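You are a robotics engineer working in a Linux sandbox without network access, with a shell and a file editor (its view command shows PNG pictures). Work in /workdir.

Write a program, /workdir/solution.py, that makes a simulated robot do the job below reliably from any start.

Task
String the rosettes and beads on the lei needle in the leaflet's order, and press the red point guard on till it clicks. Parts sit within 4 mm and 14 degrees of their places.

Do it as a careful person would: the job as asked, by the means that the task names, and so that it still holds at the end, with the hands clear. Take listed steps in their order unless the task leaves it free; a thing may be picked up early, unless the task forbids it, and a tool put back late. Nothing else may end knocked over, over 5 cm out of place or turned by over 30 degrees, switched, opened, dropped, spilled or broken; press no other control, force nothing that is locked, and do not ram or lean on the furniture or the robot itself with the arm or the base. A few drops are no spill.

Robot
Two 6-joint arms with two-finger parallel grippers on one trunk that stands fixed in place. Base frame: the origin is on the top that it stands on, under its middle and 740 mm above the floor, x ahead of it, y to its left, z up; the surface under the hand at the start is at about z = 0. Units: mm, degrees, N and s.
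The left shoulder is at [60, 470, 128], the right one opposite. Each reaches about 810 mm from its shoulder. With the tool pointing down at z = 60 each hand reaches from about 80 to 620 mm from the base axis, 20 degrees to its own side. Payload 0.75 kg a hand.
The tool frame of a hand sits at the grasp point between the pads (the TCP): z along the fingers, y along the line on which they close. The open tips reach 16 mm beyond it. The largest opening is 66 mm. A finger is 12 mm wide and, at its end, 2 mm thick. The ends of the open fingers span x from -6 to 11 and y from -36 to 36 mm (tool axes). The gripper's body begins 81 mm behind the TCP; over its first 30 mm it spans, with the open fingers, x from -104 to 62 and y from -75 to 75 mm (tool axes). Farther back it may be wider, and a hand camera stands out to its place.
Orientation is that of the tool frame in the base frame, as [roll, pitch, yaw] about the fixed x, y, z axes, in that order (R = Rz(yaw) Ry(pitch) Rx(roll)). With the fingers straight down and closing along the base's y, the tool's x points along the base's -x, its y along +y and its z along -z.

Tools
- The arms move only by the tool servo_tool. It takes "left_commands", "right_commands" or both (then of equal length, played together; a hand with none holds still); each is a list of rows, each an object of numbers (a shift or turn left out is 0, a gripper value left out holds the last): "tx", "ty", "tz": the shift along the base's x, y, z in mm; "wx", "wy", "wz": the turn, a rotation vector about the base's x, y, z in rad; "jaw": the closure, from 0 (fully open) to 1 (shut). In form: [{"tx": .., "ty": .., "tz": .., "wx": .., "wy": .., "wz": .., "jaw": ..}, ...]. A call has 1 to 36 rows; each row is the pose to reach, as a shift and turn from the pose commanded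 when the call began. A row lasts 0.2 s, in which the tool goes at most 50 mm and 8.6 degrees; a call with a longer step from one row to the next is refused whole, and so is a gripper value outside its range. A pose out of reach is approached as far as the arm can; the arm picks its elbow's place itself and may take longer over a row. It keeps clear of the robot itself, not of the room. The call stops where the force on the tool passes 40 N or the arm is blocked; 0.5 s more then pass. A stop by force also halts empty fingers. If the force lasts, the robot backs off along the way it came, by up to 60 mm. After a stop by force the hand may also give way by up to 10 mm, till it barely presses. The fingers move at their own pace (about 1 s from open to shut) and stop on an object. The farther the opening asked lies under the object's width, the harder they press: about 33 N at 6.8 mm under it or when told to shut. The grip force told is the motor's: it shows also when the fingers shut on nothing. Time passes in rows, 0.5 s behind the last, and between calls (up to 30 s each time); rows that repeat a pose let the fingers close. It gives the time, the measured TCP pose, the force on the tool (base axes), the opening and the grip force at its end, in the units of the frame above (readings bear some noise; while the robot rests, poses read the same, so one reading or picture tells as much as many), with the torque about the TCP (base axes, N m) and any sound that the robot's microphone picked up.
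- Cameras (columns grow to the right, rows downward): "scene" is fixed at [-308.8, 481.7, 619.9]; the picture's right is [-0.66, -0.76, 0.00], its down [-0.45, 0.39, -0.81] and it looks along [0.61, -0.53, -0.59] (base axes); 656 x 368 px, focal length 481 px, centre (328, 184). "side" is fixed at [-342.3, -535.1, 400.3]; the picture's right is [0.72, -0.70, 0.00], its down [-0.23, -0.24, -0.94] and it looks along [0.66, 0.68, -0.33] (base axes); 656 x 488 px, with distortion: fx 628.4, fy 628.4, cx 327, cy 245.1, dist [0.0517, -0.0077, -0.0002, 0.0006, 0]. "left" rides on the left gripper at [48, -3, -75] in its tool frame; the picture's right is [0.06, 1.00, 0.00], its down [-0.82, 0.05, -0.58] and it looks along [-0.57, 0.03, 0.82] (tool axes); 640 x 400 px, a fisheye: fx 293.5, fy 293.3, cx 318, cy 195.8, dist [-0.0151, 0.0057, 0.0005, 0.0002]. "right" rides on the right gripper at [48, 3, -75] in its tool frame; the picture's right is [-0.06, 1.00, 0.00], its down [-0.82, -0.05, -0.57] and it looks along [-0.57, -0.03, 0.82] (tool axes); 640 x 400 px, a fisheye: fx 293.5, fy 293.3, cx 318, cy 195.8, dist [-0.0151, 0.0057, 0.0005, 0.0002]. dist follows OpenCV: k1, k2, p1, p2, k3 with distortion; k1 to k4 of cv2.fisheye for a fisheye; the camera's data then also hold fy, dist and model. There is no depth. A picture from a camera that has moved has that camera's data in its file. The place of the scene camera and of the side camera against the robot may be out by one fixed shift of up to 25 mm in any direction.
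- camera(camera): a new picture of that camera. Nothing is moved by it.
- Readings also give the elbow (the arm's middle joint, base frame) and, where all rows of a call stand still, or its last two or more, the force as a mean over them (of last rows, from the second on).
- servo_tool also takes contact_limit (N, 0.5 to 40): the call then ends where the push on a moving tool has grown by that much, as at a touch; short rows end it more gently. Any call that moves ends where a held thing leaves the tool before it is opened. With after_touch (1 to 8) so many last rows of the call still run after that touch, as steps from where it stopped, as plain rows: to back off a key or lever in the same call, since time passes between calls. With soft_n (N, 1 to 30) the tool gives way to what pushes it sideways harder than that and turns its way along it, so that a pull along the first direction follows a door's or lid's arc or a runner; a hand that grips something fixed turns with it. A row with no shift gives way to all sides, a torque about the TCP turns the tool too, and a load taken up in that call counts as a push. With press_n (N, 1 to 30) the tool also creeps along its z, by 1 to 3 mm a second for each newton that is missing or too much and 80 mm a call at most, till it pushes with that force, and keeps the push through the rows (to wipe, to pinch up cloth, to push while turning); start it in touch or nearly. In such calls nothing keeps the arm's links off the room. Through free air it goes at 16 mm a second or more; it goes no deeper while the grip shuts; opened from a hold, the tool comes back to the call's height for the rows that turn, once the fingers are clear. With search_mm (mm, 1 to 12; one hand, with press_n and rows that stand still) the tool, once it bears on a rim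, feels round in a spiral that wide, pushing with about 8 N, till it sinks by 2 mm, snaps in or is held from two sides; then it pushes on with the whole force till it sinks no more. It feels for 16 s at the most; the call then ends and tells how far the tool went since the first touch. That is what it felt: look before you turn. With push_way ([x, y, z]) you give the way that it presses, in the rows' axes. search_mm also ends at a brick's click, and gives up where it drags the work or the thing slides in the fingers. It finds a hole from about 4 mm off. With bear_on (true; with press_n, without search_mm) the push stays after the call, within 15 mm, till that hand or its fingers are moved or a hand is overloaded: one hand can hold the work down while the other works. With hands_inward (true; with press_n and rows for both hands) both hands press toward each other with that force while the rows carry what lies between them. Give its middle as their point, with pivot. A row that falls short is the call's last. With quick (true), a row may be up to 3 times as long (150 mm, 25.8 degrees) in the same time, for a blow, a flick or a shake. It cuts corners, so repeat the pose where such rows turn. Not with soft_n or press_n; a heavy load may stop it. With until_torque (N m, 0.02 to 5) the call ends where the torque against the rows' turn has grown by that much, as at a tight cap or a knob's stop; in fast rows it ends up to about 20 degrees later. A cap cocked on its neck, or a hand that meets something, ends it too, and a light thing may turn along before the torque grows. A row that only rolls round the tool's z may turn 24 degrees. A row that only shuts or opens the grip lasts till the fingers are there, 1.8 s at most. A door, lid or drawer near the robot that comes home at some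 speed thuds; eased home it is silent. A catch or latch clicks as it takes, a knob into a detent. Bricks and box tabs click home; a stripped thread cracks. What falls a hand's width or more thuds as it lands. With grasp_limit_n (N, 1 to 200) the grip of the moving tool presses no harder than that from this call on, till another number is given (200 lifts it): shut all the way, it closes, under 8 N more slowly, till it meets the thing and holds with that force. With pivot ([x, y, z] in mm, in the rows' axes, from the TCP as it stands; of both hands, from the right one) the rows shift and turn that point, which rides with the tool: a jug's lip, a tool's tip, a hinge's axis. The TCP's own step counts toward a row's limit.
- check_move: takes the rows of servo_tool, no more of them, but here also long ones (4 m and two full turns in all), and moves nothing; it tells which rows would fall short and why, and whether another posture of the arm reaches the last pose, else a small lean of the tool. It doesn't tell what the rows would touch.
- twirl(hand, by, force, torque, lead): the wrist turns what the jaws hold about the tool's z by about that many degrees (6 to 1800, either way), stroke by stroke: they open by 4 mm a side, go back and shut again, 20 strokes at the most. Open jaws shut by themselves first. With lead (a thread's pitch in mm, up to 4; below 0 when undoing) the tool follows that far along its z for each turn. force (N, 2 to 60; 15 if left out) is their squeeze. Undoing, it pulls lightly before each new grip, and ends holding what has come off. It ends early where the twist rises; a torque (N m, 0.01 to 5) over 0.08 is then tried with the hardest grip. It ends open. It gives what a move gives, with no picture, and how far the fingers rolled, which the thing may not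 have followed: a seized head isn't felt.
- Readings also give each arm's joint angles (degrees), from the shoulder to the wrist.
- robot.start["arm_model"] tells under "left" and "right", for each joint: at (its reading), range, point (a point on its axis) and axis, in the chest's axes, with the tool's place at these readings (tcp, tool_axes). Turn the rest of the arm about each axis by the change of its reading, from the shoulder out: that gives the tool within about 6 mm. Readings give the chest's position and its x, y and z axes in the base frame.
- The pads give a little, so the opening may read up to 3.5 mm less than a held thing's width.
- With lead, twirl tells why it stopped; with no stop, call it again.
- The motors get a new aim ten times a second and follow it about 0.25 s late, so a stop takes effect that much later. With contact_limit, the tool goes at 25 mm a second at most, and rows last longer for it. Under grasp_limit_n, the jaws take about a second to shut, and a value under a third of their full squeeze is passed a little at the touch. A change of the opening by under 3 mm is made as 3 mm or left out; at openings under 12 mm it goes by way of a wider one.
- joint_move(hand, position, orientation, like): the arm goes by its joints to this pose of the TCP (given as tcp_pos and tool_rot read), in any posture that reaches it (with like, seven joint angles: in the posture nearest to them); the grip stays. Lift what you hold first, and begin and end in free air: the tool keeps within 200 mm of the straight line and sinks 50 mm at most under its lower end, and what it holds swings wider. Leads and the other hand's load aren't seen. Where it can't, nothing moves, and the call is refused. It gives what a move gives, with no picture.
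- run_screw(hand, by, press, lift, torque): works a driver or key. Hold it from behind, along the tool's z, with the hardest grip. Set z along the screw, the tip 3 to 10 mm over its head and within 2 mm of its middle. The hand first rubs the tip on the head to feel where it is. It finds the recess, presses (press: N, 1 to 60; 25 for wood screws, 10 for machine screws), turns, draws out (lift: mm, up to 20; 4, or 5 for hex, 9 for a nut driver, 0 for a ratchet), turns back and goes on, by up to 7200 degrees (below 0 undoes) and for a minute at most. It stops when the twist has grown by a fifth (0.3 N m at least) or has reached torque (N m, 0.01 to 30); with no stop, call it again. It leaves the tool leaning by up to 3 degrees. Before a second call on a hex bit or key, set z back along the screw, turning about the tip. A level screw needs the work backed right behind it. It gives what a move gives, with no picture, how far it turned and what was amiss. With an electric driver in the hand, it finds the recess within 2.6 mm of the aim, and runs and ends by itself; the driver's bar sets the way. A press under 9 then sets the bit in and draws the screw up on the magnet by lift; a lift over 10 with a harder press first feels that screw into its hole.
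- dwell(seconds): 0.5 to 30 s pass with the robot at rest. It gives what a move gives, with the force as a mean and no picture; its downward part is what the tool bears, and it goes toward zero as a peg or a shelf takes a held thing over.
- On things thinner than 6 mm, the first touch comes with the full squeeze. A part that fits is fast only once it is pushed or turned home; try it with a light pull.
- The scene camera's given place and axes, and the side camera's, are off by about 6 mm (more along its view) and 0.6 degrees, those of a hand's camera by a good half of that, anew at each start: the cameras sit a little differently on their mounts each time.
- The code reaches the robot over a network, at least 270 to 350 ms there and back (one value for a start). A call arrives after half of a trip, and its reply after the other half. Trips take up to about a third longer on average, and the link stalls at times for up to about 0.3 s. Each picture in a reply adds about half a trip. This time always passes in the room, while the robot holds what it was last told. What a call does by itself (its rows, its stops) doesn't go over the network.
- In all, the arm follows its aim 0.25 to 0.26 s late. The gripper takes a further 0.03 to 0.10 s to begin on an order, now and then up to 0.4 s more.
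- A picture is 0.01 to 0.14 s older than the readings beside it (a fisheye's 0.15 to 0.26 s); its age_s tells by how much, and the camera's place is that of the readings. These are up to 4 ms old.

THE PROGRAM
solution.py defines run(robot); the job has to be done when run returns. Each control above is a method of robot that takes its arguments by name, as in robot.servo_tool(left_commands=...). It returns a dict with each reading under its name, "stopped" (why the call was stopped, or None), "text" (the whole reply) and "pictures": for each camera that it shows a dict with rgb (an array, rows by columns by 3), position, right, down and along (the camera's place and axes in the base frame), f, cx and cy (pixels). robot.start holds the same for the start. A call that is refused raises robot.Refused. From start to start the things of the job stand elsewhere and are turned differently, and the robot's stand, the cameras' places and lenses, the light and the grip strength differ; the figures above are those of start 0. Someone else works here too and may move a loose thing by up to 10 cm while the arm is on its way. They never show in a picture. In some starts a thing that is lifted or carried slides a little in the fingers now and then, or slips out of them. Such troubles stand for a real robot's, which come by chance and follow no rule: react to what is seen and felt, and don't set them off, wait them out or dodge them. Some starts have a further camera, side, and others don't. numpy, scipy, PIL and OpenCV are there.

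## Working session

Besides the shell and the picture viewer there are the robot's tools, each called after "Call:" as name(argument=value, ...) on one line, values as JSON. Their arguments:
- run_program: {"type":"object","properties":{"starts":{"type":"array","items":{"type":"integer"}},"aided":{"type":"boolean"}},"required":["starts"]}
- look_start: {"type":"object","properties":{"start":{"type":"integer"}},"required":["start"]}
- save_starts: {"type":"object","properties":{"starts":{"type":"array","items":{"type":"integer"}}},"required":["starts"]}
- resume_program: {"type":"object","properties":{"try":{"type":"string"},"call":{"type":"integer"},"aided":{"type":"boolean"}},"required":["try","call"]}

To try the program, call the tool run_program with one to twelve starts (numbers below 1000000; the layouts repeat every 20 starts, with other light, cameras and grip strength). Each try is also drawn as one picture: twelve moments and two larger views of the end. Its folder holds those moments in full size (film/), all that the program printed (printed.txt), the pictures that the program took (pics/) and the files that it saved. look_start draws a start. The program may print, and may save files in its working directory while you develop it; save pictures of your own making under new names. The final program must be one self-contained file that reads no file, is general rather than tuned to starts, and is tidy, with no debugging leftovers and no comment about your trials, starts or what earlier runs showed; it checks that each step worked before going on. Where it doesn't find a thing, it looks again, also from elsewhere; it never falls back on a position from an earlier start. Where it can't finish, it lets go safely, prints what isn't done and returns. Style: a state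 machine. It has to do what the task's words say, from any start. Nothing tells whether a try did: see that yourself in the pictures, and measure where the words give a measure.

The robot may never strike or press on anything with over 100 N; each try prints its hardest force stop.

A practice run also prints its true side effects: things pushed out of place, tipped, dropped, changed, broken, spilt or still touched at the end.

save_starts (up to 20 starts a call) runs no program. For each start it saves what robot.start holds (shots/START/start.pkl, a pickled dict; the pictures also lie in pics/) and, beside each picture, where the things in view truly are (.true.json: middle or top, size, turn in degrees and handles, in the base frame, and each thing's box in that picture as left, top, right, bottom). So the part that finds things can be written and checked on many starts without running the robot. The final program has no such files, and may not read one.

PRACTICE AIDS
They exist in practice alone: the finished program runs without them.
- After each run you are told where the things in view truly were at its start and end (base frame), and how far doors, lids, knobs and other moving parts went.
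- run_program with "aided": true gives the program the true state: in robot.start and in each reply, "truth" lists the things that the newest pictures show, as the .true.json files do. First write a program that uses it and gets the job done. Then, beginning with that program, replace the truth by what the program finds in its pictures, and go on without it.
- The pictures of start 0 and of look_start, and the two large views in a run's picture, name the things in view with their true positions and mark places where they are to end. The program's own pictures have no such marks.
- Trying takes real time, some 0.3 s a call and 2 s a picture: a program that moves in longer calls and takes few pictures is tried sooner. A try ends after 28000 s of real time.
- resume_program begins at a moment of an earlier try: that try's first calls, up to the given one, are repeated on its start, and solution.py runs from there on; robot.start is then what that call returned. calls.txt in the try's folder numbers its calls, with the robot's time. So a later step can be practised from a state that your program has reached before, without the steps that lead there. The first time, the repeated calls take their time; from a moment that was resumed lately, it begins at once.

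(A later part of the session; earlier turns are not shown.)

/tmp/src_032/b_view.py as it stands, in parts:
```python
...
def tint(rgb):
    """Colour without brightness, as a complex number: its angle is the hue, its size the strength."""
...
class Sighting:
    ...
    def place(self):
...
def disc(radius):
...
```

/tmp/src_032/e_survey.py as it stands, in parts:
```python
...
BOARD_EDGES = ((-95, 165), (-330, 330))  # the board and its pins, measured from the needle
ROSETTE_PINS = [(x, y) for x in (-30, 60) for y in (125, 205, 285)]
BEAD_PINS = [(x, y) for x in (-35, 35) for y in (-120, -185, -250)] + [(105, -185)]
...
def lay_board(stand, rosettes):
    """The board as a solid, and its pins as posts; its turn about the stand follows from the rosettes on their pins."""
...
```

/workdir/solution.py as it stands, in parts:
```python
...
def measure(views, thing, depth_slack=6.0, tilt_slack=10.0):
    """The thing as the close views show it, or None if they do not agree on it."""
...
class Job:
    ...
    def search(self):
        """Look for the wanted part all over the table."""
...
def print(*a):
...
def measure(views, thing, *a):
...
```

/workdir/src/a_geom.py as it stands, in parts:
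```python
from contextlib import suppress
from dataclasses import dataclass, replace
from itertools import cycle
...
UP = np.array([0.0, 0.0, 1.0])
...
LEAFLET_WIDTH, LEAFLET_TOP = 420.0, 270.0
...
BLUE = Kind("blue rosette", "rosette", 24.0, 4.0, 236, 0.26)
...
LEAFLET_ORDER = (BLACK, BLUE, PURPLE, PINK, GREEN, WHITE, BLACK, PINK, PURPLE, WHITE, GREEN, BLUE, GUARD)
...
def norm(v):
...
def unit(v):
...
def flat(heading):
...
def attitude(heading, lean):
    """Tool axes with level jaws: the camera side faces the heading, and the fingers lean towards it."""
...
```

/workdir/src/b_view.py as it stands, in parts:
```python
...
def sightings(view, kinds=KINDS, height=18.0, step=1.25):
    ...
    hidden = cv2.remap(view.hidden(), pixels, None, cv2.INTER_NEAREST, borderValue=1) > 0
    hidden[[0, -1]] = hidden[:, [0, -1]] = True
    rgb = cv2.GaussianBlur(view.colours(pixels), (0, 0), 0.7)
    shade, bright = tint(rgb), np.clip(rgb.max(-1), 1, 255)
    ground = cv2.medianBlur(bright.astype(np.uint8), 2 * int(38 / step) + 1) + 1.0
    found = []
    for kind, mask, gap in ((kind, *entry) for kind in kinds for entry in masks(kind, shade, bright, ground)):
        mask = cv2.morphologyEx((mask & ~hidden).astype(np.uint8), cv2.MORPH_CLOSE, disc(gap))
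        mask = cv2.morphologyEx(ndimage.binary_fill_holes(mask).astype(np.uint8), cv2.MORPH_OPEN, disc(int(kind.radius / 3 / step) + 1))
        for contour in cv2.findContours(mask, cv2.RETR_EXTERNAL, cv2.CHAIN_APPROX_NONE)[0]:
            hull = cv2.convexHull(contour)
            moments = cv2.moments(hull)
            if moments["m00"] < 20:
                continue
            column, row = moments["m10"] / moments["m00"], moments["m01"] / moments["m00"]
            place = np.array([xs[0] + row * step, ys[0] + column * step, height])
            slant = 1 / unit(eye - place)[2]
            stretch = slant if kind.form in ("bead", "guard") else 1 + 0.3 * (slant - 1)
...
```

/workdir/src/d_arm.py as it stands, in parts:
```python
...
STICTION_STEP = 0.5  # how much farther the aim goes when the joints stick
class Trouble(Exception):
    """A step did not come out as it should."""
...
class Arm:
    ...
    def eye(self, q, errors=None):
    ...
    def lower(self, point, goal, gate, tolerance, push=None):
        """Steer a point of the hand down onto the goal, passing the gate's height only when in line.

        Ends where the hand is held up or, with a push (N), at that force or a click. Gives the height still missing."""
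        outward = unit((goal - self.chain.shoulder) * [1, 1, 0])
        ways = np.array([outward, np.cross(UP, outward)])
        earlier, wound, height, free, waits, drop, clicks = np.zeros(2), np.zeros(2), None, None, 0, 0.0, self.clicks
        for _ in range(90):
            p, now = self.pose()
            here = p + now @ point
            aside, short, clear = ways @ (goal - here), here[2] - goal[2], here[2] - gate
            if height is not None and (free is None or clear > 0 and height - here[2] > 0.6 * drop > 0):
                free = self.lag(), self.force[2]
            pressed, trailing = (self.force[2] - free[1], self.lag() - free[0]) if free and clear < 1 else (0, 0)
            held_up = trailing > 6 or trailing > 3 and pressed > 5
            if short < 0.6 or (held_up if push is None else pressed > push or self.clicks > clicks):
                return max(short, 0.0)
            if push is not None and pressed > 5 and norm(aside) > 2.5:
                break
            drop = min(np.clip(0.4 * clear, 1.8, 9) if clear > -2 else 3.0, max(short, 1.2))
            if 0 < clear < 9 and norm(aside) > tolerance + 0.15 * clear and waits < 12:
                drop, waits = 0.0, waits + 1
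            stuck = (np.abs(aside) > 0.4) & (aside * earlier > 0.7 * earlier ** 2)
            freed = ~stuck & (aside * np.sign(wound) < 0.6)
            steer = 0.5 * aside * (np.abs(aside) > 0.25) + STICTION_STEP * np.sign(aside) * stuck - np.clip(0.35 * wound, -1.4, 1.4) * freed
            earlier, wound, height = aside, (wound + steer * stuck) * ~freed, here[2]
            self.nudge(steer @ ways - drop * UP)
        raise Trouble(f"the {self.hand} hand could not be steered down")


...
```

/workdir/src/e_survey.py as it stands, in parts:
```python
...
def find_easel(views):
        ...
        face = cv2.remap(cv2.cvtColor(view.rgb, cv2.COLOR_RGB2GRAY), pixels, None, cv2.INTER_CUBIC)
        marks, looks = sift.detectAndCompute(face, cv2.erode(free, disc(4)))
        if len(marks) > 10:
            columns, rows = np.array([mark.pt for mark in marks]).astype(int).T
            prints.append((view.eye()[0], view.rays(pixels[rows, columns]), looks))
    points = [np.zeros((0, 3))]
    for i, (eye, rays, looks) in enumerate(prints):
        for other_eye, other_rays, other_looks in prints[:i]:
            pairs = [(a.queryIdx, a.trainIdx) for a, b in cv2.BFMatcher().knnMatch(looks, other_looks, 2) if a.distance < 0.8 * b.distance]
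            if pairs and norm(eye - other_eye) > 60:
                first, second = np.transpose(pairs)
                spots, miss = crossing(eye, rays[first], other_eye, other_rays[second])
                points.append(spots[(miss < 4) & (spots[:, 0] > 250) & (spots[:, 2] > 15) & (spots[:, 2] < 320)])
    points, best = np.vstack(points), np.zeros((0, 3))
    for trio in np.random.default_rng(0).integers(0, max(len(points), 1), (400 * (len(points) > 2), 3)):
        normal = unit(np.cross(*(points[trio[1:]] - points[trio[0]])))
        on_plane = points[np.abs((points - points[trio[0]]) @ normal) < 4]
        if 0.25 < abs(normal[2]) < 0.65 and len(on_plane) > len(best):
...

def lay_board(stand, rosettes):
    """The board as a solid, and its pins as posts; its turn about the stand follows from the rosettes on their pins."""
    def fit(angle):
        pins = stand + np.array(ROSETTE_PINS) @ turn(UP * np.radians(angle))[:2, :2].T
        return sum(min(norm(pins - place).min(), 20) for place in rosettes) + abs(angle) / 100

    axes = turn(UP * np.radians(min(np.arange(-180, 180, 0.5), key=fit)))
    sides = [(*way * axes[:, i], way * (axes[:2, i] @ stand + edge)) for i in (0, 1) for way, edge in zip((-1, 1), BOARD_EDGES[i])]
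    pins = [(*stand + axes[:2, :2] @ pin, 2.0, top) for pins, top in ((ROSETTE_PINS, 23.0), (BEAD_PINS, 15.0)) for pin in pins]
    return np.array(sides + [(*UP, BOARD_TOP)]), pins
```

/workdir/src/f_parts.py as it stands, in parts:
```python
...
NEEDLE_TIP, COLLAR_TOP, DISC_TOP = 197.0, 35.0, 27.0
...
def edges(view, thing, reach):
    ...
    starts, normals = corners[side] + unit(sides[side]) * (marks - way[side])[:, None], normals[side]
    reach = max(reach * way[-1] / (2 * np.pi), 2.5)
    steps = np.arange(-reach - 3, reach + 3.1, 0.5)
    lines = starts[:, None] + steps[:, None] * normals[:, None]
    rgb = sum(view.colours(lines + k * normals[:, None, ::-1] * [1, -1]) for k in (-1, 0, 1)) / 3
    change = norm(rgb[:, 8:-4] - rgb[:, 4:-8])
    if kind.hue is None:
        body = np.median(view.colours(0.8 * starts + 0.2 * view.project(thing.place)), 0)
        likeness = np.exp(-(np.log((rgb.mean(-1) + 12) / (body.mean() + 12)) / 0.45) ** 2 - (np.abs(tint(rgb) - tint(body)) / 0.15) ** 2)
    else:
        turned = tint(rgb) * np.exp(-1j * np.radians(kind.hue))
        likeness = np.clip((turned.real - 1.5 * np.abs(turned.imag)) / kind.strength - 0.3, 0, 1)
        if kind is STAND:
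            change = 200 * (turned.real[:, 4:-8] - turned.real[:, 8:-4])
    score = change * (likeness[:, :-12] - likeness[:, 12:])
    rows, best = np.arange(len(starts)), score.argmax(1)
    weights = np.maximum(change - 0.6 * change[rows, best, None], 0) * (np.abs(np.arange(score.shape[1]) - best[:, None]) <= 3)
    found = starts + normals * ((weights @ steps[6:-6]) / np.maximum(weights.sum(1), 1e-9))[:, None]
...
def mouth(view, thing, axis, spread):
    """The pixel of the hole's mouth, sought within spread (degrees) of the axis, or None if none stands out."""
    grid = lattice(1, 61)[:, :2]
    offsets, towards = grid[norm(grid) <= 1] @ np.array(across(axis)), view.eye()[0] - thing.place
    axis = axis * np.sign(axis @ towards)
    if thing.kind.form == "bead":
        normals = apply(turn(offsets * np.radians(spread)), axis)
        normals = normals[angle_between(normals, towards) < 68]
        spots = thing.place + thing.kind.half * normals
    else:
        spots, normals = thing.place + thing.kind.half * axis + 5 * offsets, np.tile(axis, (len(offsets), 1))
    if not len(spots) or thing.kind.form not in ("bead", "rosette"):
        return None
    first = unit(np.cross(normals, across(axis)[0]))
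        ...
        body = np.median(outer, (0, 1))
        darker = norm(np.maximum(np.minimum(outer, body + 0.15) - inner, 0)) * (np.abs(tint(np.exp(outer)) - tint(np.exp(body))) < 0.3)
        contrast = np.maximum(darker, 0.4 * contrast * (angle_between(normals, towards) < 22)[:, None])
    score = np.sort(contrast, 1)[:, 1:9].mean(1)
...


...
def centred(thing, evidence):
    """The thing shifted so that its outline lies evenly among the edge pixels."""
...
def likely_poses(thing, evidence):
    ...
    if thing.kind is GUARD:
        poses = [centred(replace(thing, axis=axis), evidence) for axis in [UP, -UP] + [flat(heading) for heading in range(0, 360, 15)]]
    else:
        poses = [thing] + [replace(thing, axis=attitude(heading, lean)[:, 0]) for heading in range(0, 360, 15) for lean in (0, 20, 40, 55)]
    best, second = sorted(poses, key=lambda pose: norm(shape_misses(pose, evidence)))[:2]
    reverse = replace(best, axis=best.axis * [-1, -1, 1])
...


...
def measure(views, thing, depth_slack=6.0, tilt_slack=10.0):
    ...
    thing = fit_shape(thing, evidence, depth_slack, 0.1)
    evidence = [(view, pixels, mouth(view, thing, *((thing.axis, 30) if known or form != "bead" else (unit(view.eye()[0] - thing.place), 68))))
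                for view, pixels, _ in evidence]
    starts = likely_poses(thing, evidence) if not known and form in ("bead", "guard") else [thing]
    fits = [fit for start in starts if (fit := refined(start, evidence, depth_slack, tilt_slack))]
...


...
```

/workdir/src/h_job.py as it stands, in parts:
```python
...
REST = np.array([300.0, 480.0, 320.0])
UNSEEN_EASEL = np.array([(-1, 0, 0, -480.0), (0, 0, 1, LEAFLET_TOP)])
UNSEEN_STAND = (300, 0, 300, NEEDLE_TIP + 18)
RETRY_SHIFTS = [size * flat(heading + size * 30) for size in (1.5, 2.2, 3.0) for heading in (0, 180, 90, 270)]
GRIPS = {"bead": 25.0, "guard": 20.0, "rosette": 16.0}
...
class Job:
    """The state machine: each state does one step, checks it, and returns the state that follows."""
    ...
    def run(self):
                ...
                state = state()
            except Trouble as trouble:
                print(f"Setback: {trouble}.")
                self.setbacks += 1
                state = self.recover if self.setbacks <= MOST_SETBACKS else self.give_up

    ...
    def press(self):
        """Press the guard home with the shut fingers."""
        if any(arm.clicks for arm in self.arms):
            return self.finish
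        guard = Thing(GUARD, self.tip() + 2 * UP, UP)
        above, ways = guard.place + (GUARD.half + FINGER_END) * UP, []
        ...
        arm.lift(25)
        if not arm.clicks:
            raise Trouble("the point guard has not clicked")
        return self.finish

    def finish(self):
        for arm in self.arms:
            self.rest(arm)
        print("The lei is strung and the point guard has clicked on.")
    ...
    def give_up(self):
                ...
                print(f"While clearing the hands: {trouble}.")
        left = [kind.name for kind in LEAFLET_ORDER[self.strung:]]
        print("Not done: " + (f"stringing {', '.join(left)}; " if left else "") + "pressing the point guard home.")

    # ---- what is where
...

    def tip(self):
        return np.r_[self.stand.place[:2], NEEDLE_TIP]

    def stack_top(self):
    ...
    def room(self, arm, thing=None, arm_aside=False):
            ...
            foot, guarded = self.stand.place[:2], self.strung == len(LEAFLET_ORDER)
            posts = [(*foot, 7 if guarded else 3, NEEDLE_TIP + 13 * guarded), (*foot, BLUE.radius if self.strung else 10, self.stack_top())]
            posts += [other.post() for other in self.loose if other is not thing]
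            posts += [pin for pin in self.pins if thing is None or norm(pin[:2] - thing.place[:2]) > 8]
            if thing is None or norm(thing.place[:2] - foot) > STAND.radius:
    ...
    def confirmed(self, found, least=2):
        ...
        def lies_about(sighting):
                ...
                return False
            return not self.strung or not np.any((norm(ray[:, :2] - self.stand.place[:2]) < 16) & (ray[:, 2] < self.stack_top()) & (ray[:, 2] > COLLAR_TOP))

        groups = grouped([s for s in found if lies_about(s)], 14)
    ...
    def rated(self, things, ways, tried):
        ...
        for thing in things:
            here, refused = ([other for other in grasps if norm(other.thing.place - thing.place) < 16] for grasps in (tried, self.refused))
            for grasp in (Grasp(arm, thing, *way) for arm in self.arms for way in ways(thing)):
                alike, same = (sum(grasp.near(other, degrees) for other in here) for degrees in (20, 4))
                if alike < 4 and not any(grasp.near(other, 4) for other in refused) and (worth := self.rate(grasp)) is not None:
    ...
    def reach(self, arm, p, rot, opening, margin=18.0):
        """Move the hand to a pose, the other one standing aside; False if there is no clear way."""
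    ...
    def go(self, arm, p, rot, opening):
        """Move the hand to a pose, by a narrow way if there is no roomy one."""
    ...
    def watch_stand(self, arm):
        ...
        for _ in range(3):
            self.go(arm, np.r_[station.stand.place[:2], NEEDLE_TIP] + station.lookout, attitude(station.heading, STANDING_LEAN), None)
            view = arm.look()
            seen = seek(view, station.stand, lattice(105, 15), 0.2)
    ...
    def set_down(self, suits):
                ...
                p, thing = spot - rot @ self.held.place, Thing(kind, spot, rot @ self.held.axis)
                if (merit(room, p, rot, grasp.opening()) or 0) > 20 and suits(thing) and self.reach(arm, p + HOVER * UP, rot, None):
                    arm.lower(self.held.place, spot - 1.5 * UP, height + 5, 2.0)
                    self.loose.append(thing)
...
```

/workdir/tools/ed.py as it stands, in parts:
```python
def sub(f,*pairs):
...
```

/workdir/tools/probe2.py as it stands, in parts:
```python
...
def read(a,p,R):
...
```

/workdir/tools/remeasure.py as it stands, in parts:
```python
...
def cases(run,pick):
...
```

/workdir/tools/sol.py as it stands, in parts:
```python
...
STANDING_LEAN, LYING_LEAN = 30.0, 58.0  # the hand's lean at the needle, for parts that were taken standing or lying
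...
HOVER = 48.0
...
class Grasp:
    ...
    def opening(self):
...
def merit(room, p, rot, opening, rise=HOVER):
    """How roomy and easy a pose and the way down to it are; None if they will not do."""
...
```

View /workdir/runs/036_start99/film.png

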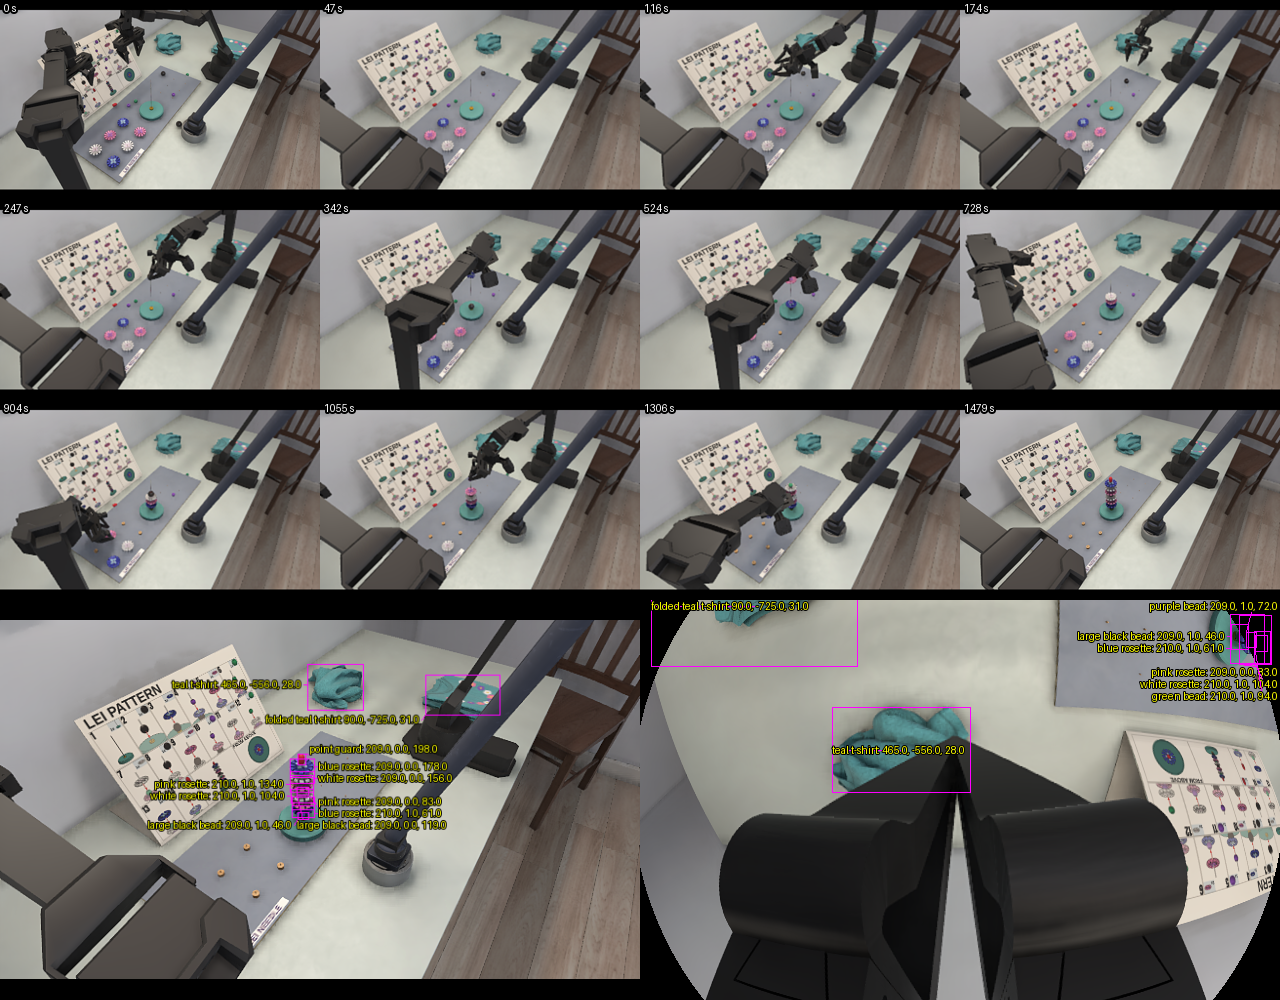

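```bash
cd /workdir && grep -n "call 664" -B14 -A26 runs/036_start84/out.txt | cut -c1-220; sed -n '660,668p' runs/036_start84/calls.txt | cut -c1-260
```

```text
157-    vet h-105 l30 w61 True read-est [ 2. -7.  6.]
158-    take v[119] white rosette: d[0.1 0.3 0. ] tilt 1 fit 0.16 n[48] m[1] s1.00 | err [ 1.   5.5 -0.4] true [177. 157.  21.] tilt 0
159-    lower calls 618-631 short 0.2 start [-1.  7. 39.] lag 5>10 entry 0.45 after 0.67 end [-0.5 -0.5  0.2] Fz 1.6 rot 1.6
160-    width 46.4 squeeze 18.7 held [-2.03 -0.   12.15] wanted [-2.    0.   12.84]
161-    watch_stand v[120] needle stand: d[-0.   0.2 -0.1] tilt 0 fit 0.08 n[32] m[0] s1.00 | err [4.  5.7] true [208. -48. 103.] tilt 0
162-[641] thread 9 
163-    check_hold v[121] white rosette: d[-0.3  0.2  0.2] tilt 5 fit 0.60 n[35] m[1] s1.00 | err [ 4.4  8.4 -0.2] true [207. -46. 246.] tilt 1
164-    lower calls 643-656 short 0.0 start [-2.  3. 57.] lag 0>0 entry 0.86 after 0.86 end [-0.3 -0.   0. ] Fz 0.9 rot 2.4
165-    check_hold v[122] white rosette: d[0.1 0.1 0.1] tilt 2 fit 0.48 n[35] m[1] s1.00 | err [4.3 7.7 1.1] true [209. -48. 188.] tilt 1
166-    watch_stand v[123] needle stand: d[ 0.1  0.7 -0.2] tilt 0 fit 0.07 n[35] m[0] s1.00 | err [4.1 6.1] true [208. -48. 103.] tilt 0
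167-    on_needle v[123] white rosette: d[-0.2  0.8 -0.6] tilt 1 fit 0.64 n[48] m[1] s0.99 | err [4.  8.5 0.4] true [209. -48. 156.] tilt 0
168->>> The white rosette is on the needle.
169-[662] choose 10 
170-[662] inspect 10 green bead right h-172 l30 u30.0 [ 112. -328.   10.]
171:    call 664 heard None stopped stopped in row 16 (right hand): the arm was blocked (arm near the robot's body); the commanded pose is now the measured one w 65.9 F [ 0.6  0.3 -2. ] at [ 160.57 -356.23  111.14]
172->>> Setback: the right arm was stopped in row 16 (right hand): the arm was blocked (arm near the robot's body); the commanded pose is now the measured one.
173-[664] recover 10 
174-[665] choose 10 
175-[665] inspect 10 green bead right h-150 l30 u30.0 [ 112. -328.   10.]
176-    inspect v[124, 125] green bead: d[ 0.  -2.8 -5.2] tilt 4 fit 0.18 n[60, 60] m[1, 1] s0.98 | err [10.1  3.4 -2.3] true [ 102. -334.    7.] tilt 0
177-    vet h-158 l30 w31 True read-est [ -4. -13.   4.]
178-    take v[126] green bead: d[ 0.3  0.2 -0.4] tilt 5 fit 0.14 n[60] m[1] s0.97 | err [10.4  3.6 -2.8] true [ 102. -334.    7.] tilt 0
179-    lower calls 673-684 short 0.1 start [ 3.  2. 37.] lag 3>7 entry 1.12 after 1.12 end [ 0.4 -0.4  0.1] Fz 4.3 rot 1.4
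180-    width 16.4 squeeze 24.9 held [-2.99 -0.   13.06] wanted [-2.7   0.   13.59]
181-    watch_stand v[127] needle stand: d[0.3 0.5 0.2] tilt 0 fit 0.12 n[38] m[0] s0.99 | err [3.3 4.9] true [208. -48. 103.] tilt 0
182-[690] thread 10 
183-    check_hold v[128] green bead: d[-0.5  0.1  1. ] tilt 5 fit 0.17 n[39] m[1] s1.02 | err [ 1.1  4.1 -1.1] true [212. -48. 243.] tilt 6
184-    lower calls 692-709 short 0.0 start [ 4. -1. 53.] lag -4>2 entry 0.97 after 0.97 end [ 0.4 -0.1 -0.6] Fz 1.3 rot 2.2
185-    check_hold v[129] green bead: d[ 0.1 -0.   0.4] tilt 10 fit 0.26 n[36] m[1] s1.01 | err [ 1.3  4.6 -0.3] true [208. -48. 189.] tilt 5
186-    watch_stand v[130] needle stand: d[0.7 0.6 0.2] tilt 0 fit 0.08 n[30] m[0] s0.99 | err [3.6 5. ] true [208. -48. 103.] tilt 0
187-    on_needle v[130] green bead: d[ 0.7  1.5 -2.8] tilt 2 fit 0.39 n[60] m[1] s0.98 | err [ 1.7  5.6 -1.8] true [208. -48. 167.] tilt 0
188->>> The green bead is on the needle.
189-[716] choose 11 
190-[716] inspect 11 blue rosette left h75 l30 u30.0 [179. 239.  20.]
191-    inspect v[131, 132] blue rosette: d[-3.2  1.2 -0.1] tilt 1 fit 0.36 n[57, 57] m[1, 1] s1.01 | err [-1.6  3.2 -1.4] true [177. 237.  21.] tilt 0
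192-    vet h75 l30 w61 True read-est [-10.  -5.  -1.]
193-    take v[133] blue rosette: d[ 0.3 -0.4  0.1] tilt 2 fit 0.12 n[48] m[1] s1.01 | err [-1.3  2.7 -1.3] true [177. 237.  21.] tilt 0
194-    lower calls 726-736 short 0.5 start [ 1.  2. 37.] lag 3>7 entry 0.91 after 0.91 end [-0.4 -0.7  0.5] Fz 1.0 rot 1.6
195-    width 46.4 squeeze 17.9 held [-1.95  0.   12.82] wanted [-2.    0.   12.84]
196-    watch_stand v[134] needle stand: d[-0.2  0.3 -0.2] tilt 0 fit 0.07 n[31] m[0] s1.00 | err [3.8 5.8] true [208. -48. 103.] tilt 0
197-[746] thread 11 
660 1138.9 s servo_tool
661 1141.1 s servo_tool
662 1141.5 s camera
663 1147.8 s servo_tool
664 1151.8 s servo_tool
665 1153.5 s servo_tool
666 1156.2 s servo_tool
667 1156.6 s camera
668 1158.7 s servo_tool
```

```bash
cd /workdir && grep -n "OOR" -B12 -A22 runs/036_start99/out.txt | cut -c1-200 | grep -v "choose\|watch_stand"; echo; grep -n "call 100 " -B8 -A22 runs/036_start57/out.txt | cut -c1-200 | grep -v "choose\|watch_stand\|stations\|things"
```

```text
98-    check_hold v[75] white rosette: d[ 0.5 -0.4  0.1] tilt 3 fit 0.36 n[34] m[1] s1.00 | err [ 0.6 -5.4 -2.9] true [212.   1. 245.] tilt 2
99-    lower calls 392-407 short 0.5 start [ 2.  1. 53.] lag -3>2 entry 0.47 after 0.47 end [-0.2  0.3  0.5] Fz 2.0 rot 2.1
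100-    check_hold v[76] white rosette: d[-0.   0.1  0.1] tilt 2 fit 0.29 n[30] m[1] s1.00 | err [ 0.5 -5.1 -2.4] true [210.   0. 192.] tilt 1
101-    call 410 heard thud stopped None w 60.5 F [ 1.  -0.5  0.3] at [206.99  -2.35 200.28]
103-    on_needle v[77] white rosette: d[ 1.3  0.9 -1.4] tilt 1 fit 0.44 n[49] m[1] s1.00 | err [ 2.  -4.4 -1.4] true [210.   0. 105.] tilt 0
104->>> The white rosette is on the needle.
106-[413] inspect 6 black bead right h150 l30 u30.0 [72. -9. 10.]
107-    inspect v[78, 79] black bead: d[ 1.5 -1.  -0.3] tilt 2 fit 0.25 n[60, 59] m[1, 1] s0.99 | err [ 3.4 -4.6 -1.5] true [70. -5. 11.] tilt 180
108-    vet h150 l30 w40 True read-est [-1.  6.  5.]
109-    take v[80] black bead: d[-0.1  0.  -0.2] tilt 1 fit 0.14 n[58] m[1] s0.99 | err [ 3.3 -4.6 -1.7] true [70. -5. 11.] tilt 180
110:    OOR ["right hand out of reach, approached as far as the arm can: row 1 (row 1: the arm would meet the robot's body; short by 8.0 mm and 0.0 degrees)"] [ 76.  22. 101.  37.  53.  84.]
111-    lower calls 424-426 short None start [ 1. -8. 37.] lag 3>0 entry -1.00 after -1.00 end [ 0.8 -3.8 27.3] Fz 0.1 rot 0.0
112-    width 40.0 squeeze 0.1 held None wanted [ 0.    0.   10.53]
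113->>> Setback: the right arm fell short of a pose.
114-[426] recover 6 
116-[428] inspect 6 black bead right h142 l30 u30.0 [ 73. -10.   9.]
117-    inspect v[81, 82] black bead: d[-0.4 -0.1  0.1] tilt 3 fit 0.26 n[60, 60] m[1, 1] s0.99 | err [ 3.1 -4.7 -1.4] true [70. -5. 11.] tilt 180
118-    vet h142 l30 w40 False read-est [-0.  5.  5.]
119-    vet h135 l30 w40 False read-est [-0.  5.  5.]
120-    vet h150 l30 w40 False read-est [-1.  6.  5.]
121-    vet h142 l36 w40 False read-est [1. 6. 5.]
122-    vet h135 l36 w40 False read-est [1. 6. 5.]
123-    vet h128 l30 w40 False read-est [0. 5. 4.]
125-[439] inspect 6 black bead left h150 l30 u30.0 [ 73. -10.  10.]
126-    inspect v[83, 84] black bead: d[ 0.3  0.5 -3.6] tilt 2 fit 0.24 n[48, 60] m[1, 1] s0.99 | err [ 3.3 -4.2 -5. ] true [70. -5. 11.] tilt 180
127-    vet h142 l30 w41 True read-est [ 7. 10. -5.]
128-    take v[85] black bead: d[ 0.1 -0.4 -0.1] tilt 2 fit 0.06 n[38] m[1] s0.99 | err [ 3.4 -4.6 -5.1] true [70. -5. 11.] tilt 180
129-    lower calls 450-459 short 0.1 start [ 2.  2. 25.] lag -9>-0 entry 1.37 after 1.74 end [-0.2  1.7  0.1] Fz 0.2 rot 0.7
130-    width 25.7 squeeze 21.8 held [-0.62 -0.   10.15] wanted [ 0.    0.   10.53]
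132-[466] thread 6 

6-[74] inspect 0 black bead right h-15 l30 u30.0 [ 351. -252.   16.]
7-    inspect v[34, 35] black bead: d[ 0.6  0.4 -0.3] tilt 1 fit 0.44 n[60, 60] m[1, 1] s0.99 | err [-3.6  2.6 -4. ] true [ 355. -254.   20.] tilt 0
8-    vet h-15 l30 w40 True read-est [5. 2. 5.]
9-    take v[36] black bead: d[-0.2  0.1 -0. ] tilt 2 fit 0.08 n[60] m[1] s1.00 | err [-3.8  2.6 -4. ] true [ 355. -254.   20.] tilt 0
10-    lower calls 85-95 short 0.0 start [-5. -3. 35.] lag 1>5 entry 0.89 after 0.89 end [0.4 0.3 0. ] Fz 0.7 rot 1.8
11-    width 25.7 squeeze 24.6 held [ 0.62  0.   10.33] wanted [ 0.    0.   10.53]
12:    call 100 heard thud stopped stopped in row 10 (right hand): the held thing left the tool; the commanded pose is now the measured one w 0.0 F [-0.3 -0.2 -1.3] at [ 214.47 -135.38  239.99]
13->>> Setback: the right arm was stopped in row 10 (right hand): the held thing left the tool; the commanded pose is now the measured one.
14-[100] recover 0 
15->>> The black bead has slipped out of the fingers.
17-[102] inspect 0 black bead right h82 l30 u30.0 [ 333. -312.   16.]
18-    inspect v[37, 38] black bead: d[0.8 0.4 0.7] tilt 3 fit 0.19 n[60, 60] m[1, 1] s0.99 | err [-3.1  2.3 -3.3] true [ 337. -314.   20.] tilt 0
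19-    vet h82 l30 w40 True read-est [ 2. -0.  2.]
20-    take v[39] black bead: d[ 0.1 -0.  -0.1] tilt 2 fit 0.13 n[60] m[1] s0.99 | err [-3.   2.3 -3.4] true [ 337. -314.   20.] tilt 0
21-    lower calls 112-122 short 0.5 start [ 2. -0. 34.] lag 0>5 entry 1.40 after 1.40 end [-0.5  1.   0.5] Fz 1.3 rot 1.2
22-    width 25.7 squeeze 23.8 held [-0.92  0.   10.51] wanted [ 0.    0.   10.53]
24-[130] thread 0 
25-    check_hold v[41] black bead: d[-0.4 -0.2  0.5] tilt 4 fit 0.19 n[42] m[1] s1.01 | err [-3.4  0.4 -2.3] true [212.  -2. 245.] tilt 2
26-    lower calls 132-152 short 0.4 start [ 2. -2. 54.] lag -3>2 entry 0.68 after 1.11 end [ 0.  -0.3  0.4] Fz 2.5 rot 0.3
27-    check_hold v[42] black bead: d[0.  0.1 0.5] tilt 2 fit 0.20 n[42] m[1] s1.01 | err [-3.5  0.2 -1.1] true [210.   0. 191.] tilt 1
28-    call 155 heard thud stopped None w 39.7 F [-0.3 -1.7 -0.2] at [202.84  -2.67 197.1 ]
30-    on_needle v[43] black bead: d[-0.   0.6 -2.1] tilt 7 fit 0.11 n[60] m[1] s0.98 | err [-3.5 -0.1 -2.1] true [210.   1.  46.] tilt 0
31->>> The black bead is on the needle.
33-[159] inspect 1 blue rosette left h-120 l30 u30.0 [265. 125.  19.]
34-    inspect v[44, 45] blue rosette: d[ 0.7  0.9 -0.3] tilt 1 fit 0.36 n[57, 53] m[1, 1] s1.01 | err [-4.7  0.7 -1.9] true [270. 125.  21.] tilt 0
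```

```bash
cd /workdir && echo "full logged runs:"; grep -l "real time" runs/0[23]*_*/out.txt | wc -l; grep -H "has slipped" runs/*/out.txt | sed 's/runs\///; s/\/out.txt:>>>//; s/ has slipped.*//' ; echo; grep -H "rosette" runs/*/out.txt | grep -E "tilt (1[0-9][0-9]|[3-9][0-9])$" | cut -c1-200 | head -20
```

```text
full logged runs:
53
024_start12 The point guard
024_start7 The point guard
025_start21 The blue rosette
025_start21 The blue rosette
025_start21 The pink rosette
025_start22 The blue rosette
025_start25 The pink rosette
025_start27 The pink rosette
025_start29 The blue rosette
025_start29 The blue rosette
025_start33 The green bead
025_start34 The green bead
025_start34 The pink rosette
025_start35 The white rosette
030_start24 The black bead
030_start24 The black bead
030_start31 The point guard
030_start35 The white rosette
030_start35 The white rosette
030_start38 The white rosette
030_start47 The purple bead
030_start47 The pink rosette
032_start37 The black bead
032_start37 The white rosette
035_start44 The green bead
036_start57 The black bead
036_start69 The purple bead

runs/025_start21/out.txt:    inspect v[153, 154] blue rosette: d[ 0.8  0.8 -1.5] tilt 36 fit 1.20 n[60, 58] m[1, 1] s1.02 | err [ 3.9 -1.1 -1.5] true [227. 189.  25.] tilt 36
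runs/025_start21/out.txt:    inspect v[155, 156] blue rosette: d[-0.  -1.3  3. ] tilt 36 fit 0.41 n[55, 53] m[1, 1] s1.00 | err [ 3.9 -2.4  1.5] true [227. 189.  25.] tilt 36
runs/025_start21/out.txt:    take v[157] blue rosette: d[ 0. -0.  0.] tilt 38 fit 0.23 n[48] m[1] s1.00 | err [ 3.9 -2.4  1.5] true [227. 189.  25.] tilt 36
runs/025_start22/out.txt:    inspect v[151, 152] blue rosette: d[-2.  -0.2  0.6] tilt 36 fit 0.64 n[57, 55] m[1, 1] s1.01 | err [ 3.2 -1.2  0.6] true [265. 126.  25.] tilt 35
runs/025_start22/out.txt:    inspect v[153, 154] blue rosette: d[ 3.3 -0.5  1. ] tilt 36 fit 0.43 n[54, 53] m[1, 1] s1.01 | err [ 6.6 -1.8  1.6] true [265. 126.  25.] tilt 35
runs/025_start22/out.txt:    take v[155] blue rosette: d[-0.3  0.1  0. ] tilt 37 fit 0.21 n[48] m[1] s1.01 | err [ 6.3 -1.6  1.6] true [265. 126.  25.] tilt 35
runs/025_start25/out.txt:    inspect v[96, 97] pink rosette: d[-0.8 -0.9 -0.4] tilt 36 fit 0.66 n[58, 58] m[1, 1] s1.01 | err [-0.6 -2.7  1.2] true [264. 209.  24.] tilt 35
runs/025_start25/out.txt:    inspect v[98, 99] pink rosette: d[1.3 0.7 1.1] tilt 36 fit 0.48 n[56, 56] m[1, 1] s1.00 | err [ 0.6 -2.   2.3] true [264. 209.  24.] tilt 35
runs/025_start25/out.txt:    take v[100] pink rosette: d[ 0.1 -0.1  0.2] tilt 37 fit 0.32 n[48] m[1] s1.01 | err [ 0.7 -2.1  2.4] true [264. 209.  24.] tilt 35
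```

```bash
cd /workdir && grep -H "the held thing left" runs/*/out.txt | grep " call " | sed 's/runs\///; s/\/out.txt: *call//; s/stopped stopped in row//; s/: the held.*at / at /' | cut -c1-120; echo; grep -H "no longer where\|has moved" runs/0[23]*/out.txt | sed 's/.*Setback: the //; s/ \(is no\|has mo\).*//' | sort | uniq -c
```

```text
018_start0 147 heard None  5 (left hand) at [264.5  179.97  35.74]
018_start0 166 heard None  6 (left hand) at [175.32 331.33  33.74]
018_start0 189 heard None  5 (left hand) at [272.06 181.29  34.45]
018_start0 209 heard None  6 (left hand) at [182.94 334.36  33.3 ]
018_start0 237 heard None  4 (left hand) at [270.19 176.33  54.63]
018_start0 259 heard None  4 (left hand) at [276.63 178.11  35.49]
018_start0 280 heard None  4 (left hand) at [178.56 339.27  60.73]
018_start0 305 heard None  3 (left hand) at [259.36 179.48  46.98]
018_start0 327 heard None  3 (left hand) at [177.85 340.79  53.04]
019_start0 6 heard None  4 (left hand) at [172.2 328.9  29.7]
019_start0 8 heard None  4 (left hand) at [171.9 328.9  29.7]
019_start0 10 heard None  4 (left hand) at [171.9 329.   29.7]
019_start0 12 heard None  4 (left hand) at [171.9 328.9  29.7]
024_start12 420 heard thud  10 (right hand) at [260.36  42.16 254.63]
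024_start7 690 heard thud  19 (right hand) at [ 216.2  -134.43  189.62]
025_start21 143 heard None  4 (left hand) at [233.54 189.55  62.62]
025_start21 178 heard None  3 (right hand) at [310.92  24.    49.23]
025_start21 518 heard None  3 (left hand) at [313.63 103.67  48.19]
025_start21 550 heard None  1 (left hand) at [310.54 114.94  34.03]
025_start22 184 heard None  4 (left hand) at [274.6  133.17  59.53]
025_start25 433 heard None  4 (left hand) at [266.93 211.31  60.38]
025_start27 432 heard None  1 (left hand) at [264.92 -35.3  209.83]
025_start29 644 heard thud  12 (left hand) at [198.82 309.58 127.26]
025_start33 623 heard thud  17 (right hand) at [ 284.04 -230.89  239.24]
025_start34 296 heard thud  13 (right hand) at [ 109.75 -190.75  147.66]
025_start34 509 heard None  5 (left hand) at [122.54 126.02 147.04]
025_start35 352 heard thud  18 (left hand) at [288.26 187.07 239.62]
027_start21 4 heard None  4 (left hand) at [231.2 195.4  59.9]
030_start24 97 heard None  5 (right hand) at [ 122.12 -123.74   74.76]
030_start24 447 heard thud  5 (right hand) at [ 219.19 -178.48  238.67]
030_start31 814 heard thud  19 (right hand) at [304.54 -78.44 276.64]
030_start35 640 heard None  16 (left hand) at [270.53 269.94  91.01]
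030_start35 684 heard None  6 (left hand) at [276.2  260.94  84.89]
030_start38 380 heard None  6 (left hand) at [261.78 292.82 105.72]
030_start47 196 heard None  7 (left hand) at [169.7   91.78  75.  ]
030_start47 283 heard None  8 (left hand) at [292.13 144.77  81.5 ]
032_start37 99 heard None  20 (right hand) at [ 262.87 -216.4    74.12]
032_start37 391 heard None  14 (left hand) at [253.24 290.23  97.38]
035_start44 128 heard None  16 (right hand) at [ 221.82 -185.03  123.81]
036_start57 100 heard thud  10 (right hand) at [ 214.47 -135.38  239.99]
036_start69 214 heard None  4 (left hand) at [343.25  79.01  97.18]

     11 black bead
      1 blue rosette
     16 green bead
     22 point guard
      5 purple bead
      1 white rosette
```

```bash
cd /workdir && python3 tools/build.py final && (python3 -m pyflakes solution.py 2>&1 | head); awk 'length>130{print FILENAME":"FNR": "length}' src/*.py; python3 - <<'E'
import ast,re
s=open('solution.py').read(); t=ast.parse(s)
names=set()
for n in ast.walk(t):
    if isinstance(n,(ast.FunctionDef,ast.ClassDef)): names.add(n.name)
    if isinstance(n,ast.Name) and isinstance(n.ctx,ast.Store): names.add(n.id)
    if isinstance(n,ast.Attribute) and isinstance(n.ctx,ast.Store): names.add(n.attr)
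    if isinstance(n,ast.arg): names.add(n.arg)
print('used once:',[n for n in names if len(re.findall(r'\b'+re.escape(n)+r'\b',s))<2])
print([l for l in s.split('\n') if re.search(r'open\(|pickle|truth|debug|TODO|start \d|layout|trial',l)])
E
cat tools/build.py; cat tools/ed.py
```

```text
python3.13: No module named pyflakes
src/b_view.py:132: 136
src/d_arm.py:172: 140
src/e_survey.py:117: 139
src/e_survey.py:146: 131
src/f_parts.py:80: 137
src/f_parts.py:114: 135
src/f_parts.py:165: 135
src/f_parts.py:167: 139
src/f_parts.py:198: 143
src/h_job.py:287: 140
src/h_job.py:314: 156
src/h_job.py:342: 139
src/h_job.py:446: 134
src/h_job.py:510: 132
used once: []
[]
import sys,glob,os
os.chdir('/workdir')
s=''.join(open(f).read() for f in sorted(glob.glob('src/[a-z]_*.py')))
open('tools/sol.py','w').write(s)
if len(sys.argv)>1 and sys.argv[1]!='final': s+='\n\n'+''.join(open(f'dev/{a}.py').read() for a in sys.argv[1:])
if len(sys.argv)>1: open('solution.py','w').write(s)
def sub(f,*pairs):
    f='/workdir/'+f; s=open(f).read()
    for a,b in zip(pairs[::2],pairs[1::2]):
        assert s.count(a)==1,(f,a,s.count(a)); s=s.replace(a,b)
    open(f,'w').write(s)
```

```bash
cd /workdir && cp -r src /tmp/src_036 && python3 - <<'E'
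import sys; sys.path.insert(0,'tools')
from ed import sub
sub('src/a_geom.py',
'from contextlib import suppress\n',
'''"""String the rosettes and beads on the lei needle, and press the point guard on till it clicks.

The two hand cameras survey the table and calibrate the arms. Each part is then measured from close by, taken,
measured again between the fingers, steered over the needle's point and let slide down. The state machine is Job.
"""
from contextlib import suppress
''')
sub('src/b_view.py',
'''        mask = cv2.morphologyEx(ndimage.binary_fill_holes(mask).astype(np.uint8), cv2.MORPH_OPEN, disc(int(kind.radius / 3 / step) + 1))
''','''        mask = ndimage.binary_fill_holes(mask).astype(np.uint8)
        mask = cv2.morphologyEx(mask, cv2.MORPH_OPEN, disc(int(kind.radius / 3 / step) + 1))
''')
sub('src/d_arm.py',
'''            steer = 0.5 * aside * (np.abs(aside) > 0.25) + STICTION_STEP * np.sign(aside) * stuck - np.clip(0.35 * wound, -1.4, 1.4) * freed
''','''            steer = (0.5 * aside * (np.abs(aside) > 0.25) + STICTION_STEP * np.sign(aside) * stuck
                     - np.clip(0.35 * wound, -1.4, 1.4) * freed)
''')
sub('src/e_survey.py',
'''            pairs = [(a.queryIdx, a.trainIdx) for a, b in cv2.BFMatcher().knnMatch(looks, other_looks, 2) if a.distance < 0.8 * b.distance]
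''','''            matches = cv2.BFMatcher().knnMatch(looks, other_looks, 2)
            pairs = [(a.queryIdx, a.trainIdx) for a, b in matches if a.distance < 0.8 * b.distance]
''',
'''    pins = [(*stand + axes[:2, :2] @ pin, 2.0, top) for pins, top in ((ROSETTE_PINS, 23.0), (BEAD_PINS, 15.0)) for pin in pins]
'''.replace('XX','') if False else 'def lay_board(', 'def lay_board(')
sub('src/f_parts.py',
'''        likeness = np.exp(-(np.log((rgb.mean(-1) + 12) / (body.mean() + 12)) / 0.45) ** 2 - (np.abs(tint(rgb) - tint(body)) / 0.15) ** 2)
''','''        brighter = np.log((rgb.mean(-1) + 12) / (body.mean() + 12))
        likeness = np.exp(-(brighter / 0.45) ** 2 - (np.abs(tint(rgb) - tint(body)) / 0.15) ** 2)
''',
'''        darker = norm(np.maximum(np.minimum(outer, body + 0.15) - inner, 0)) * (np.abs(tint(np.exp(outer)) - tint(np.exp(body))) < 0.3)
''','''        on_body = np.abs(tint(np.exp(outer)) - tint(np.exp(body))) < 0.3
        darker = norm(np.maximum(np.minimum(outer, body + 0.15) - inner, 0)) * on_body
''',
'''        poses = [centred(replace(thing, axis=axis), evidence) for axis in [UP, -UP] + [flat(heading) for heading in range(0, 360, 15)]]
''','''        axes = [UP, -UP] + [flat(heading) for heading in range(0, 360, 15)]
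        poses = [centred(replace(thing, axis=axis), evidence) for axis in axes]
''',
'''        poses = [thing] + [replace(thing, axis=attitude(heading, lean)[:, 0]) for heading in range(0, 360, 15) for lean in (0, 20, 40, 55)]
''','''        axes = [attitude(heading, lean)[:, 0] for heading in range(0, 360, 15) for lean in (0, 20, 40, 55)]
        poses = [thing] + [replace(thing, axis=axis) for axis in axes]
''',
'''    evidence = [(view, pixels, mouth(view, thing, *((thing.axis, 30) if known or form != "bead" else (unit(view.eye()[0] - thing.place), 68))))
                for view, pixels, _ in evidence]
''','''    if known or form != "bead":
        evidence = [(view, pixels, mouth(view, thing, thing.axis, 30)) for view, pixels, _ in evidence]
    else:
        evidence = [(view, pixels, mouth(view, thing, unit(view.eye()[0] - thing.place), 68)) for view, pixels, _ in evidence]
''')
sub('src/h_job.py',
'''UNSEEN_EASEL = np.array([(-1, 0, 0, -480.0), (0, 0, 1, LEAFLET_TOP)])
UNSEEN_STAND = (300, 0, 300, NEEDLE_TIP + 18)
''','''UNSEEN_EASEL = np.array([(-1, 0, 0, -480.0), (0, 0, 1, LEAFLET_TOP)])  # kept out of until the leaflet has been seen
UNSEEN_STAND = (300, 0, 300, NEEDLE_TIP + 18)  # kept out of until the needle stand has been seen
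''',
'''            except Trouble as trouble:
                print(f"Setback: {trouble}.")
''','''            except (Trouble, ValueError) as trouble:  # a fit that breaks down is a setback like any other
                print(f"Setback: {trouble}.")
''',
'''        if any(arm.clicks for arm in self.arms):
            return self.finish
''','''        if self.clicked():
            return self.finish
''',
'''        if not arm.clicks:
            raise Trouble("the point guard has not clicked")
''','''        if not self.clicked():
            raise Trouble("the point guard has not clicked")
''',
'''    def finish(self):
''','''    def finish(self):
        """Move both hands clear."""
''',
'''        left = [kind.name for kind in LEAFLET_ORDER[self.strung:]]
        print("Not done: " + (f"stringing {', '.join(left)}; " if left else "") + "pressing the point guard home.")
''','''        undone = [f"stringing the {kind.name}" for kind in LEAFLET_ORDER[self.strung:]]
        undone.append("moving the hands clear" if self.clicked() else "pressing the point guard home")
        print(f"Not done: {', '.join(undone)}.")
''',
'''    def tip(self):
''','''    def clicked(self):
        return any(arm.clicks for arm in self.arms)

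    def tip(self):
''',
'''            posts = [(*foot, 7 if guarded else 3, NEEDLE_TIP + 13 * guarded), (*foot, BLUE.radius if self.strung else 10, self.stack_top())]
''','''            posts = [(*foot, 7 if guarded else 3, NEEDLE_TIP + 13 * guarded),
                     (*foot, BLUE.radius if self.strung else 10, self.stack_top())]
''',
'''            return not self.strung or not np.any((norm(ray[:, :2] - self.stand.place[:2]) < 16) & (ray[:, 2] < self.stack_top()) & (ray[:, 2] > COLLAR_TOP))
''','''            beside_stack = ray[(ray[:, 2] > COLLAR_TOP) & (ray[:, 2] < self.stack_top())]
            return not self.strung or not np.any(norm(beside_stack[:, :2] - self.stand.place[:2]) < 16)
''',
'''            here, refused = ([other for other in grasps if norm(other.thing.place - thing.place) < 16] for grasps in (tried, self.refused))
''','''            here, refused = ([other for other in grasps if norm(other.thing.place - thing.place) < 16]
                             for grasps in (tried, self.refused))
''',
'''            self.go(arm, np.r_[station.stand.place[:2], NEEDLE_TIP] + station.lookout, attitude(station.heading, STANDING_LEAN), None)
''','''            lookout = np.r_[station.stand.place[:2], NEEDLE_TIP] + station.lookout
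            self.go(arm, lookout, attitude(station.heading, STANDING_LEAN), None)
''',
'''                if (merit(room, p, rot, grasp.opening()) or 0) > 20 and suits(thing) and self.reach(arm, p + HOVER * UP, rot, None):
''','''                roomy = (merit(room, p, rot, grasp.opening()) or 0) > 20
                if roomy and suits(thing) and self.reach(arm, p + HOVER * UP, rot, None):
''')
E
sed -n 145,149p src/e_survey.py; awk 'length>130{print FILENAME":"FNR": "length}' src/*.py; cat /tmp/reg.py | head -30
```

```text
    axes = turn(UP * np.radians(min(np.arange(-180, 180, 0.5), key=fit)))
    sides = [(*way * axes[:, i], way * (axes[:2, i] @ stand + edge)) for i in (0, 1) for way, edge in zip((-1, 1), BOARD_EDGES[i])]
    pins = [(*stand + axes[:2, :2] @ pin, 2.0, top) for pins, top in ((ROSETTE_PINS, 23.0), (BEAD_PINS, 15.0)) for pin in pins]
    return np.array(sides + [(*UP, BOARD_TOP)]), pins
src/e_survey.py:147: 131
import sys; sys.path.insert(0,'/workdir/tools')
from remeasure import *
from multiprocessing import Pool
def terr(axis,t):
    a=angle_between(axis,UP); return float(abs(min(a,180-a)-min(t['tilt'],180-t['tilt'])))
def one(run):
    out=[]
    for vs,thing,a,t,res,info in cases(run,lambda n,w,ax:'bead' in n and (w.startswith('inspect') or 'check_hold' in w)):
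        if t is None or norm(np.array(t['centre'])-thing.place)>25: continue
        measure.info=None; m=measure(vs,thing,*a)
        out.append((run[-2:],[v.index for v in vs],thing.kind.name[:5],len(vs),res and terr(res[1],t),m and terr(m.axis,t),res and m and float(norm(res[0]-m.place)),t['tilt'],info and sum(info[2]),measure.info and sum(measure.info[2])))
    return out
runs=[os.path.basename(d) for d in sorted(glob.glob('/workdir/runs/03[02]_*')+glob.glob('/workdir/runs/025_*'))]
with Pool(2) as p: O=sum(p.map(one,runs,1),[])
for n in (2,1):
    S=[o for o in O if o[3]==n]; G=[o for o in S if o[4] is not None and o[5] is not None and o[4]<10 and o[5]<10]
    print(n,len(S),'none old/new',sum(o[4] is None for o in S),sum(o[5] is None for o in S),'bad old/new',sum((o[4] or 0)>10 for o in S),sum((o[5] or 0)>10 for o in S),'rms',[np.sqrt(np.mean([o[k]**2 for o in G])).round(2) for k in (4,5)],'mouths',sum(o[8] or 0 for o in S),sum(o[9] or 0 for o in S),'lying',sum(30<o[7]<150 for o in S))
for o in O:
    if ((o[4] is None)!=(o[5] is None) or (o[4] or 0)>10 or (o[5] or 0)>10) and not (o[0]=='37' and o[3]==1): print(o[:3],[x and round(x,1) for x in o[4:]])
```

```bash
cd /workdir && python3 - <<'E'
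import sys; sys.path.insert(0,'tools')
from ed import sub
sub('src/e_survey.py',
'''    sides = [(*way * axes[:, i], way * (axes[:2, i] @ stand + edge)) for i in (0, 1) for way, edge in zip((-1, 1), BOARD_EDGES[i])]
''','''    sides = [(*way * axes[:, i], way * (axes[:2, i] @ stand + edge))
             for i in (0, 1) for way, edge in zip((-1, 1), BOARD_EDGES[i])]
''')
E
python3 tools/build.py final && cat > /tmp/eq.py <<'E'
import sys; sys.path.insert(0,'/workdir/tools')
from remeasure import *
n=0; worst=0; diff=0
for run in ('036_start87','036_start52'):
    for vs,thing,a,t,res,info in cases(run,lambda n,w,ax: w.startswith('inspect') or 'check_hold' in w):
        m=measure(vs,thing,*a); n+=1
        if (m is None)!=(res is None): diff+=1; print('differs',run,[v.index for v in vs],thing.kind.name)
        elif m: worst=max(worst,float(norm(m.place-res[0])))
print(n,'measurements replayed; differing outcome',diff,'largest shift',worst)
E
timeout 500 python3 /tmp/eq.py; diff <(cat /tmp/src_036/[a-z]_*.py) solution.py | grep -c '^[<>]'; head -12 solution.py
```

```text
91 measurements replayed; differing outcome 0 largest shift 0.23875988760915706
69
"""String the rosettes and beads on the lei needle, and press the point guard on till it clicks.

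The two hand cameras survey the table and calibrate the arms. Each part is then measured from close by, taken,
measured again between the fingers, steered over the needle's point and let slide down. The state machine is Job.
"""
from contextlib import suppress
from dataclasses import dataclass, replace
from itertools import cycle

import cv2
import numpy as np
from scipy import ndimage, optimize
```

```bash
cd /workdir && cat /tmp/src_036/[a-z]_*.py > tools/sol.py && timeout 500 python3 /tmp/eq.py; python3 tools/build.py final && cmp tools/sol.py solution.py && cp solution.py /tmp/final_v1.py && md5sum solution.py
```

```text
91 measurements replayed; differing outcome 0 largest shift 0.23875988760915706
5221e406dd18861b71291f1779f420b7  solution.py
```

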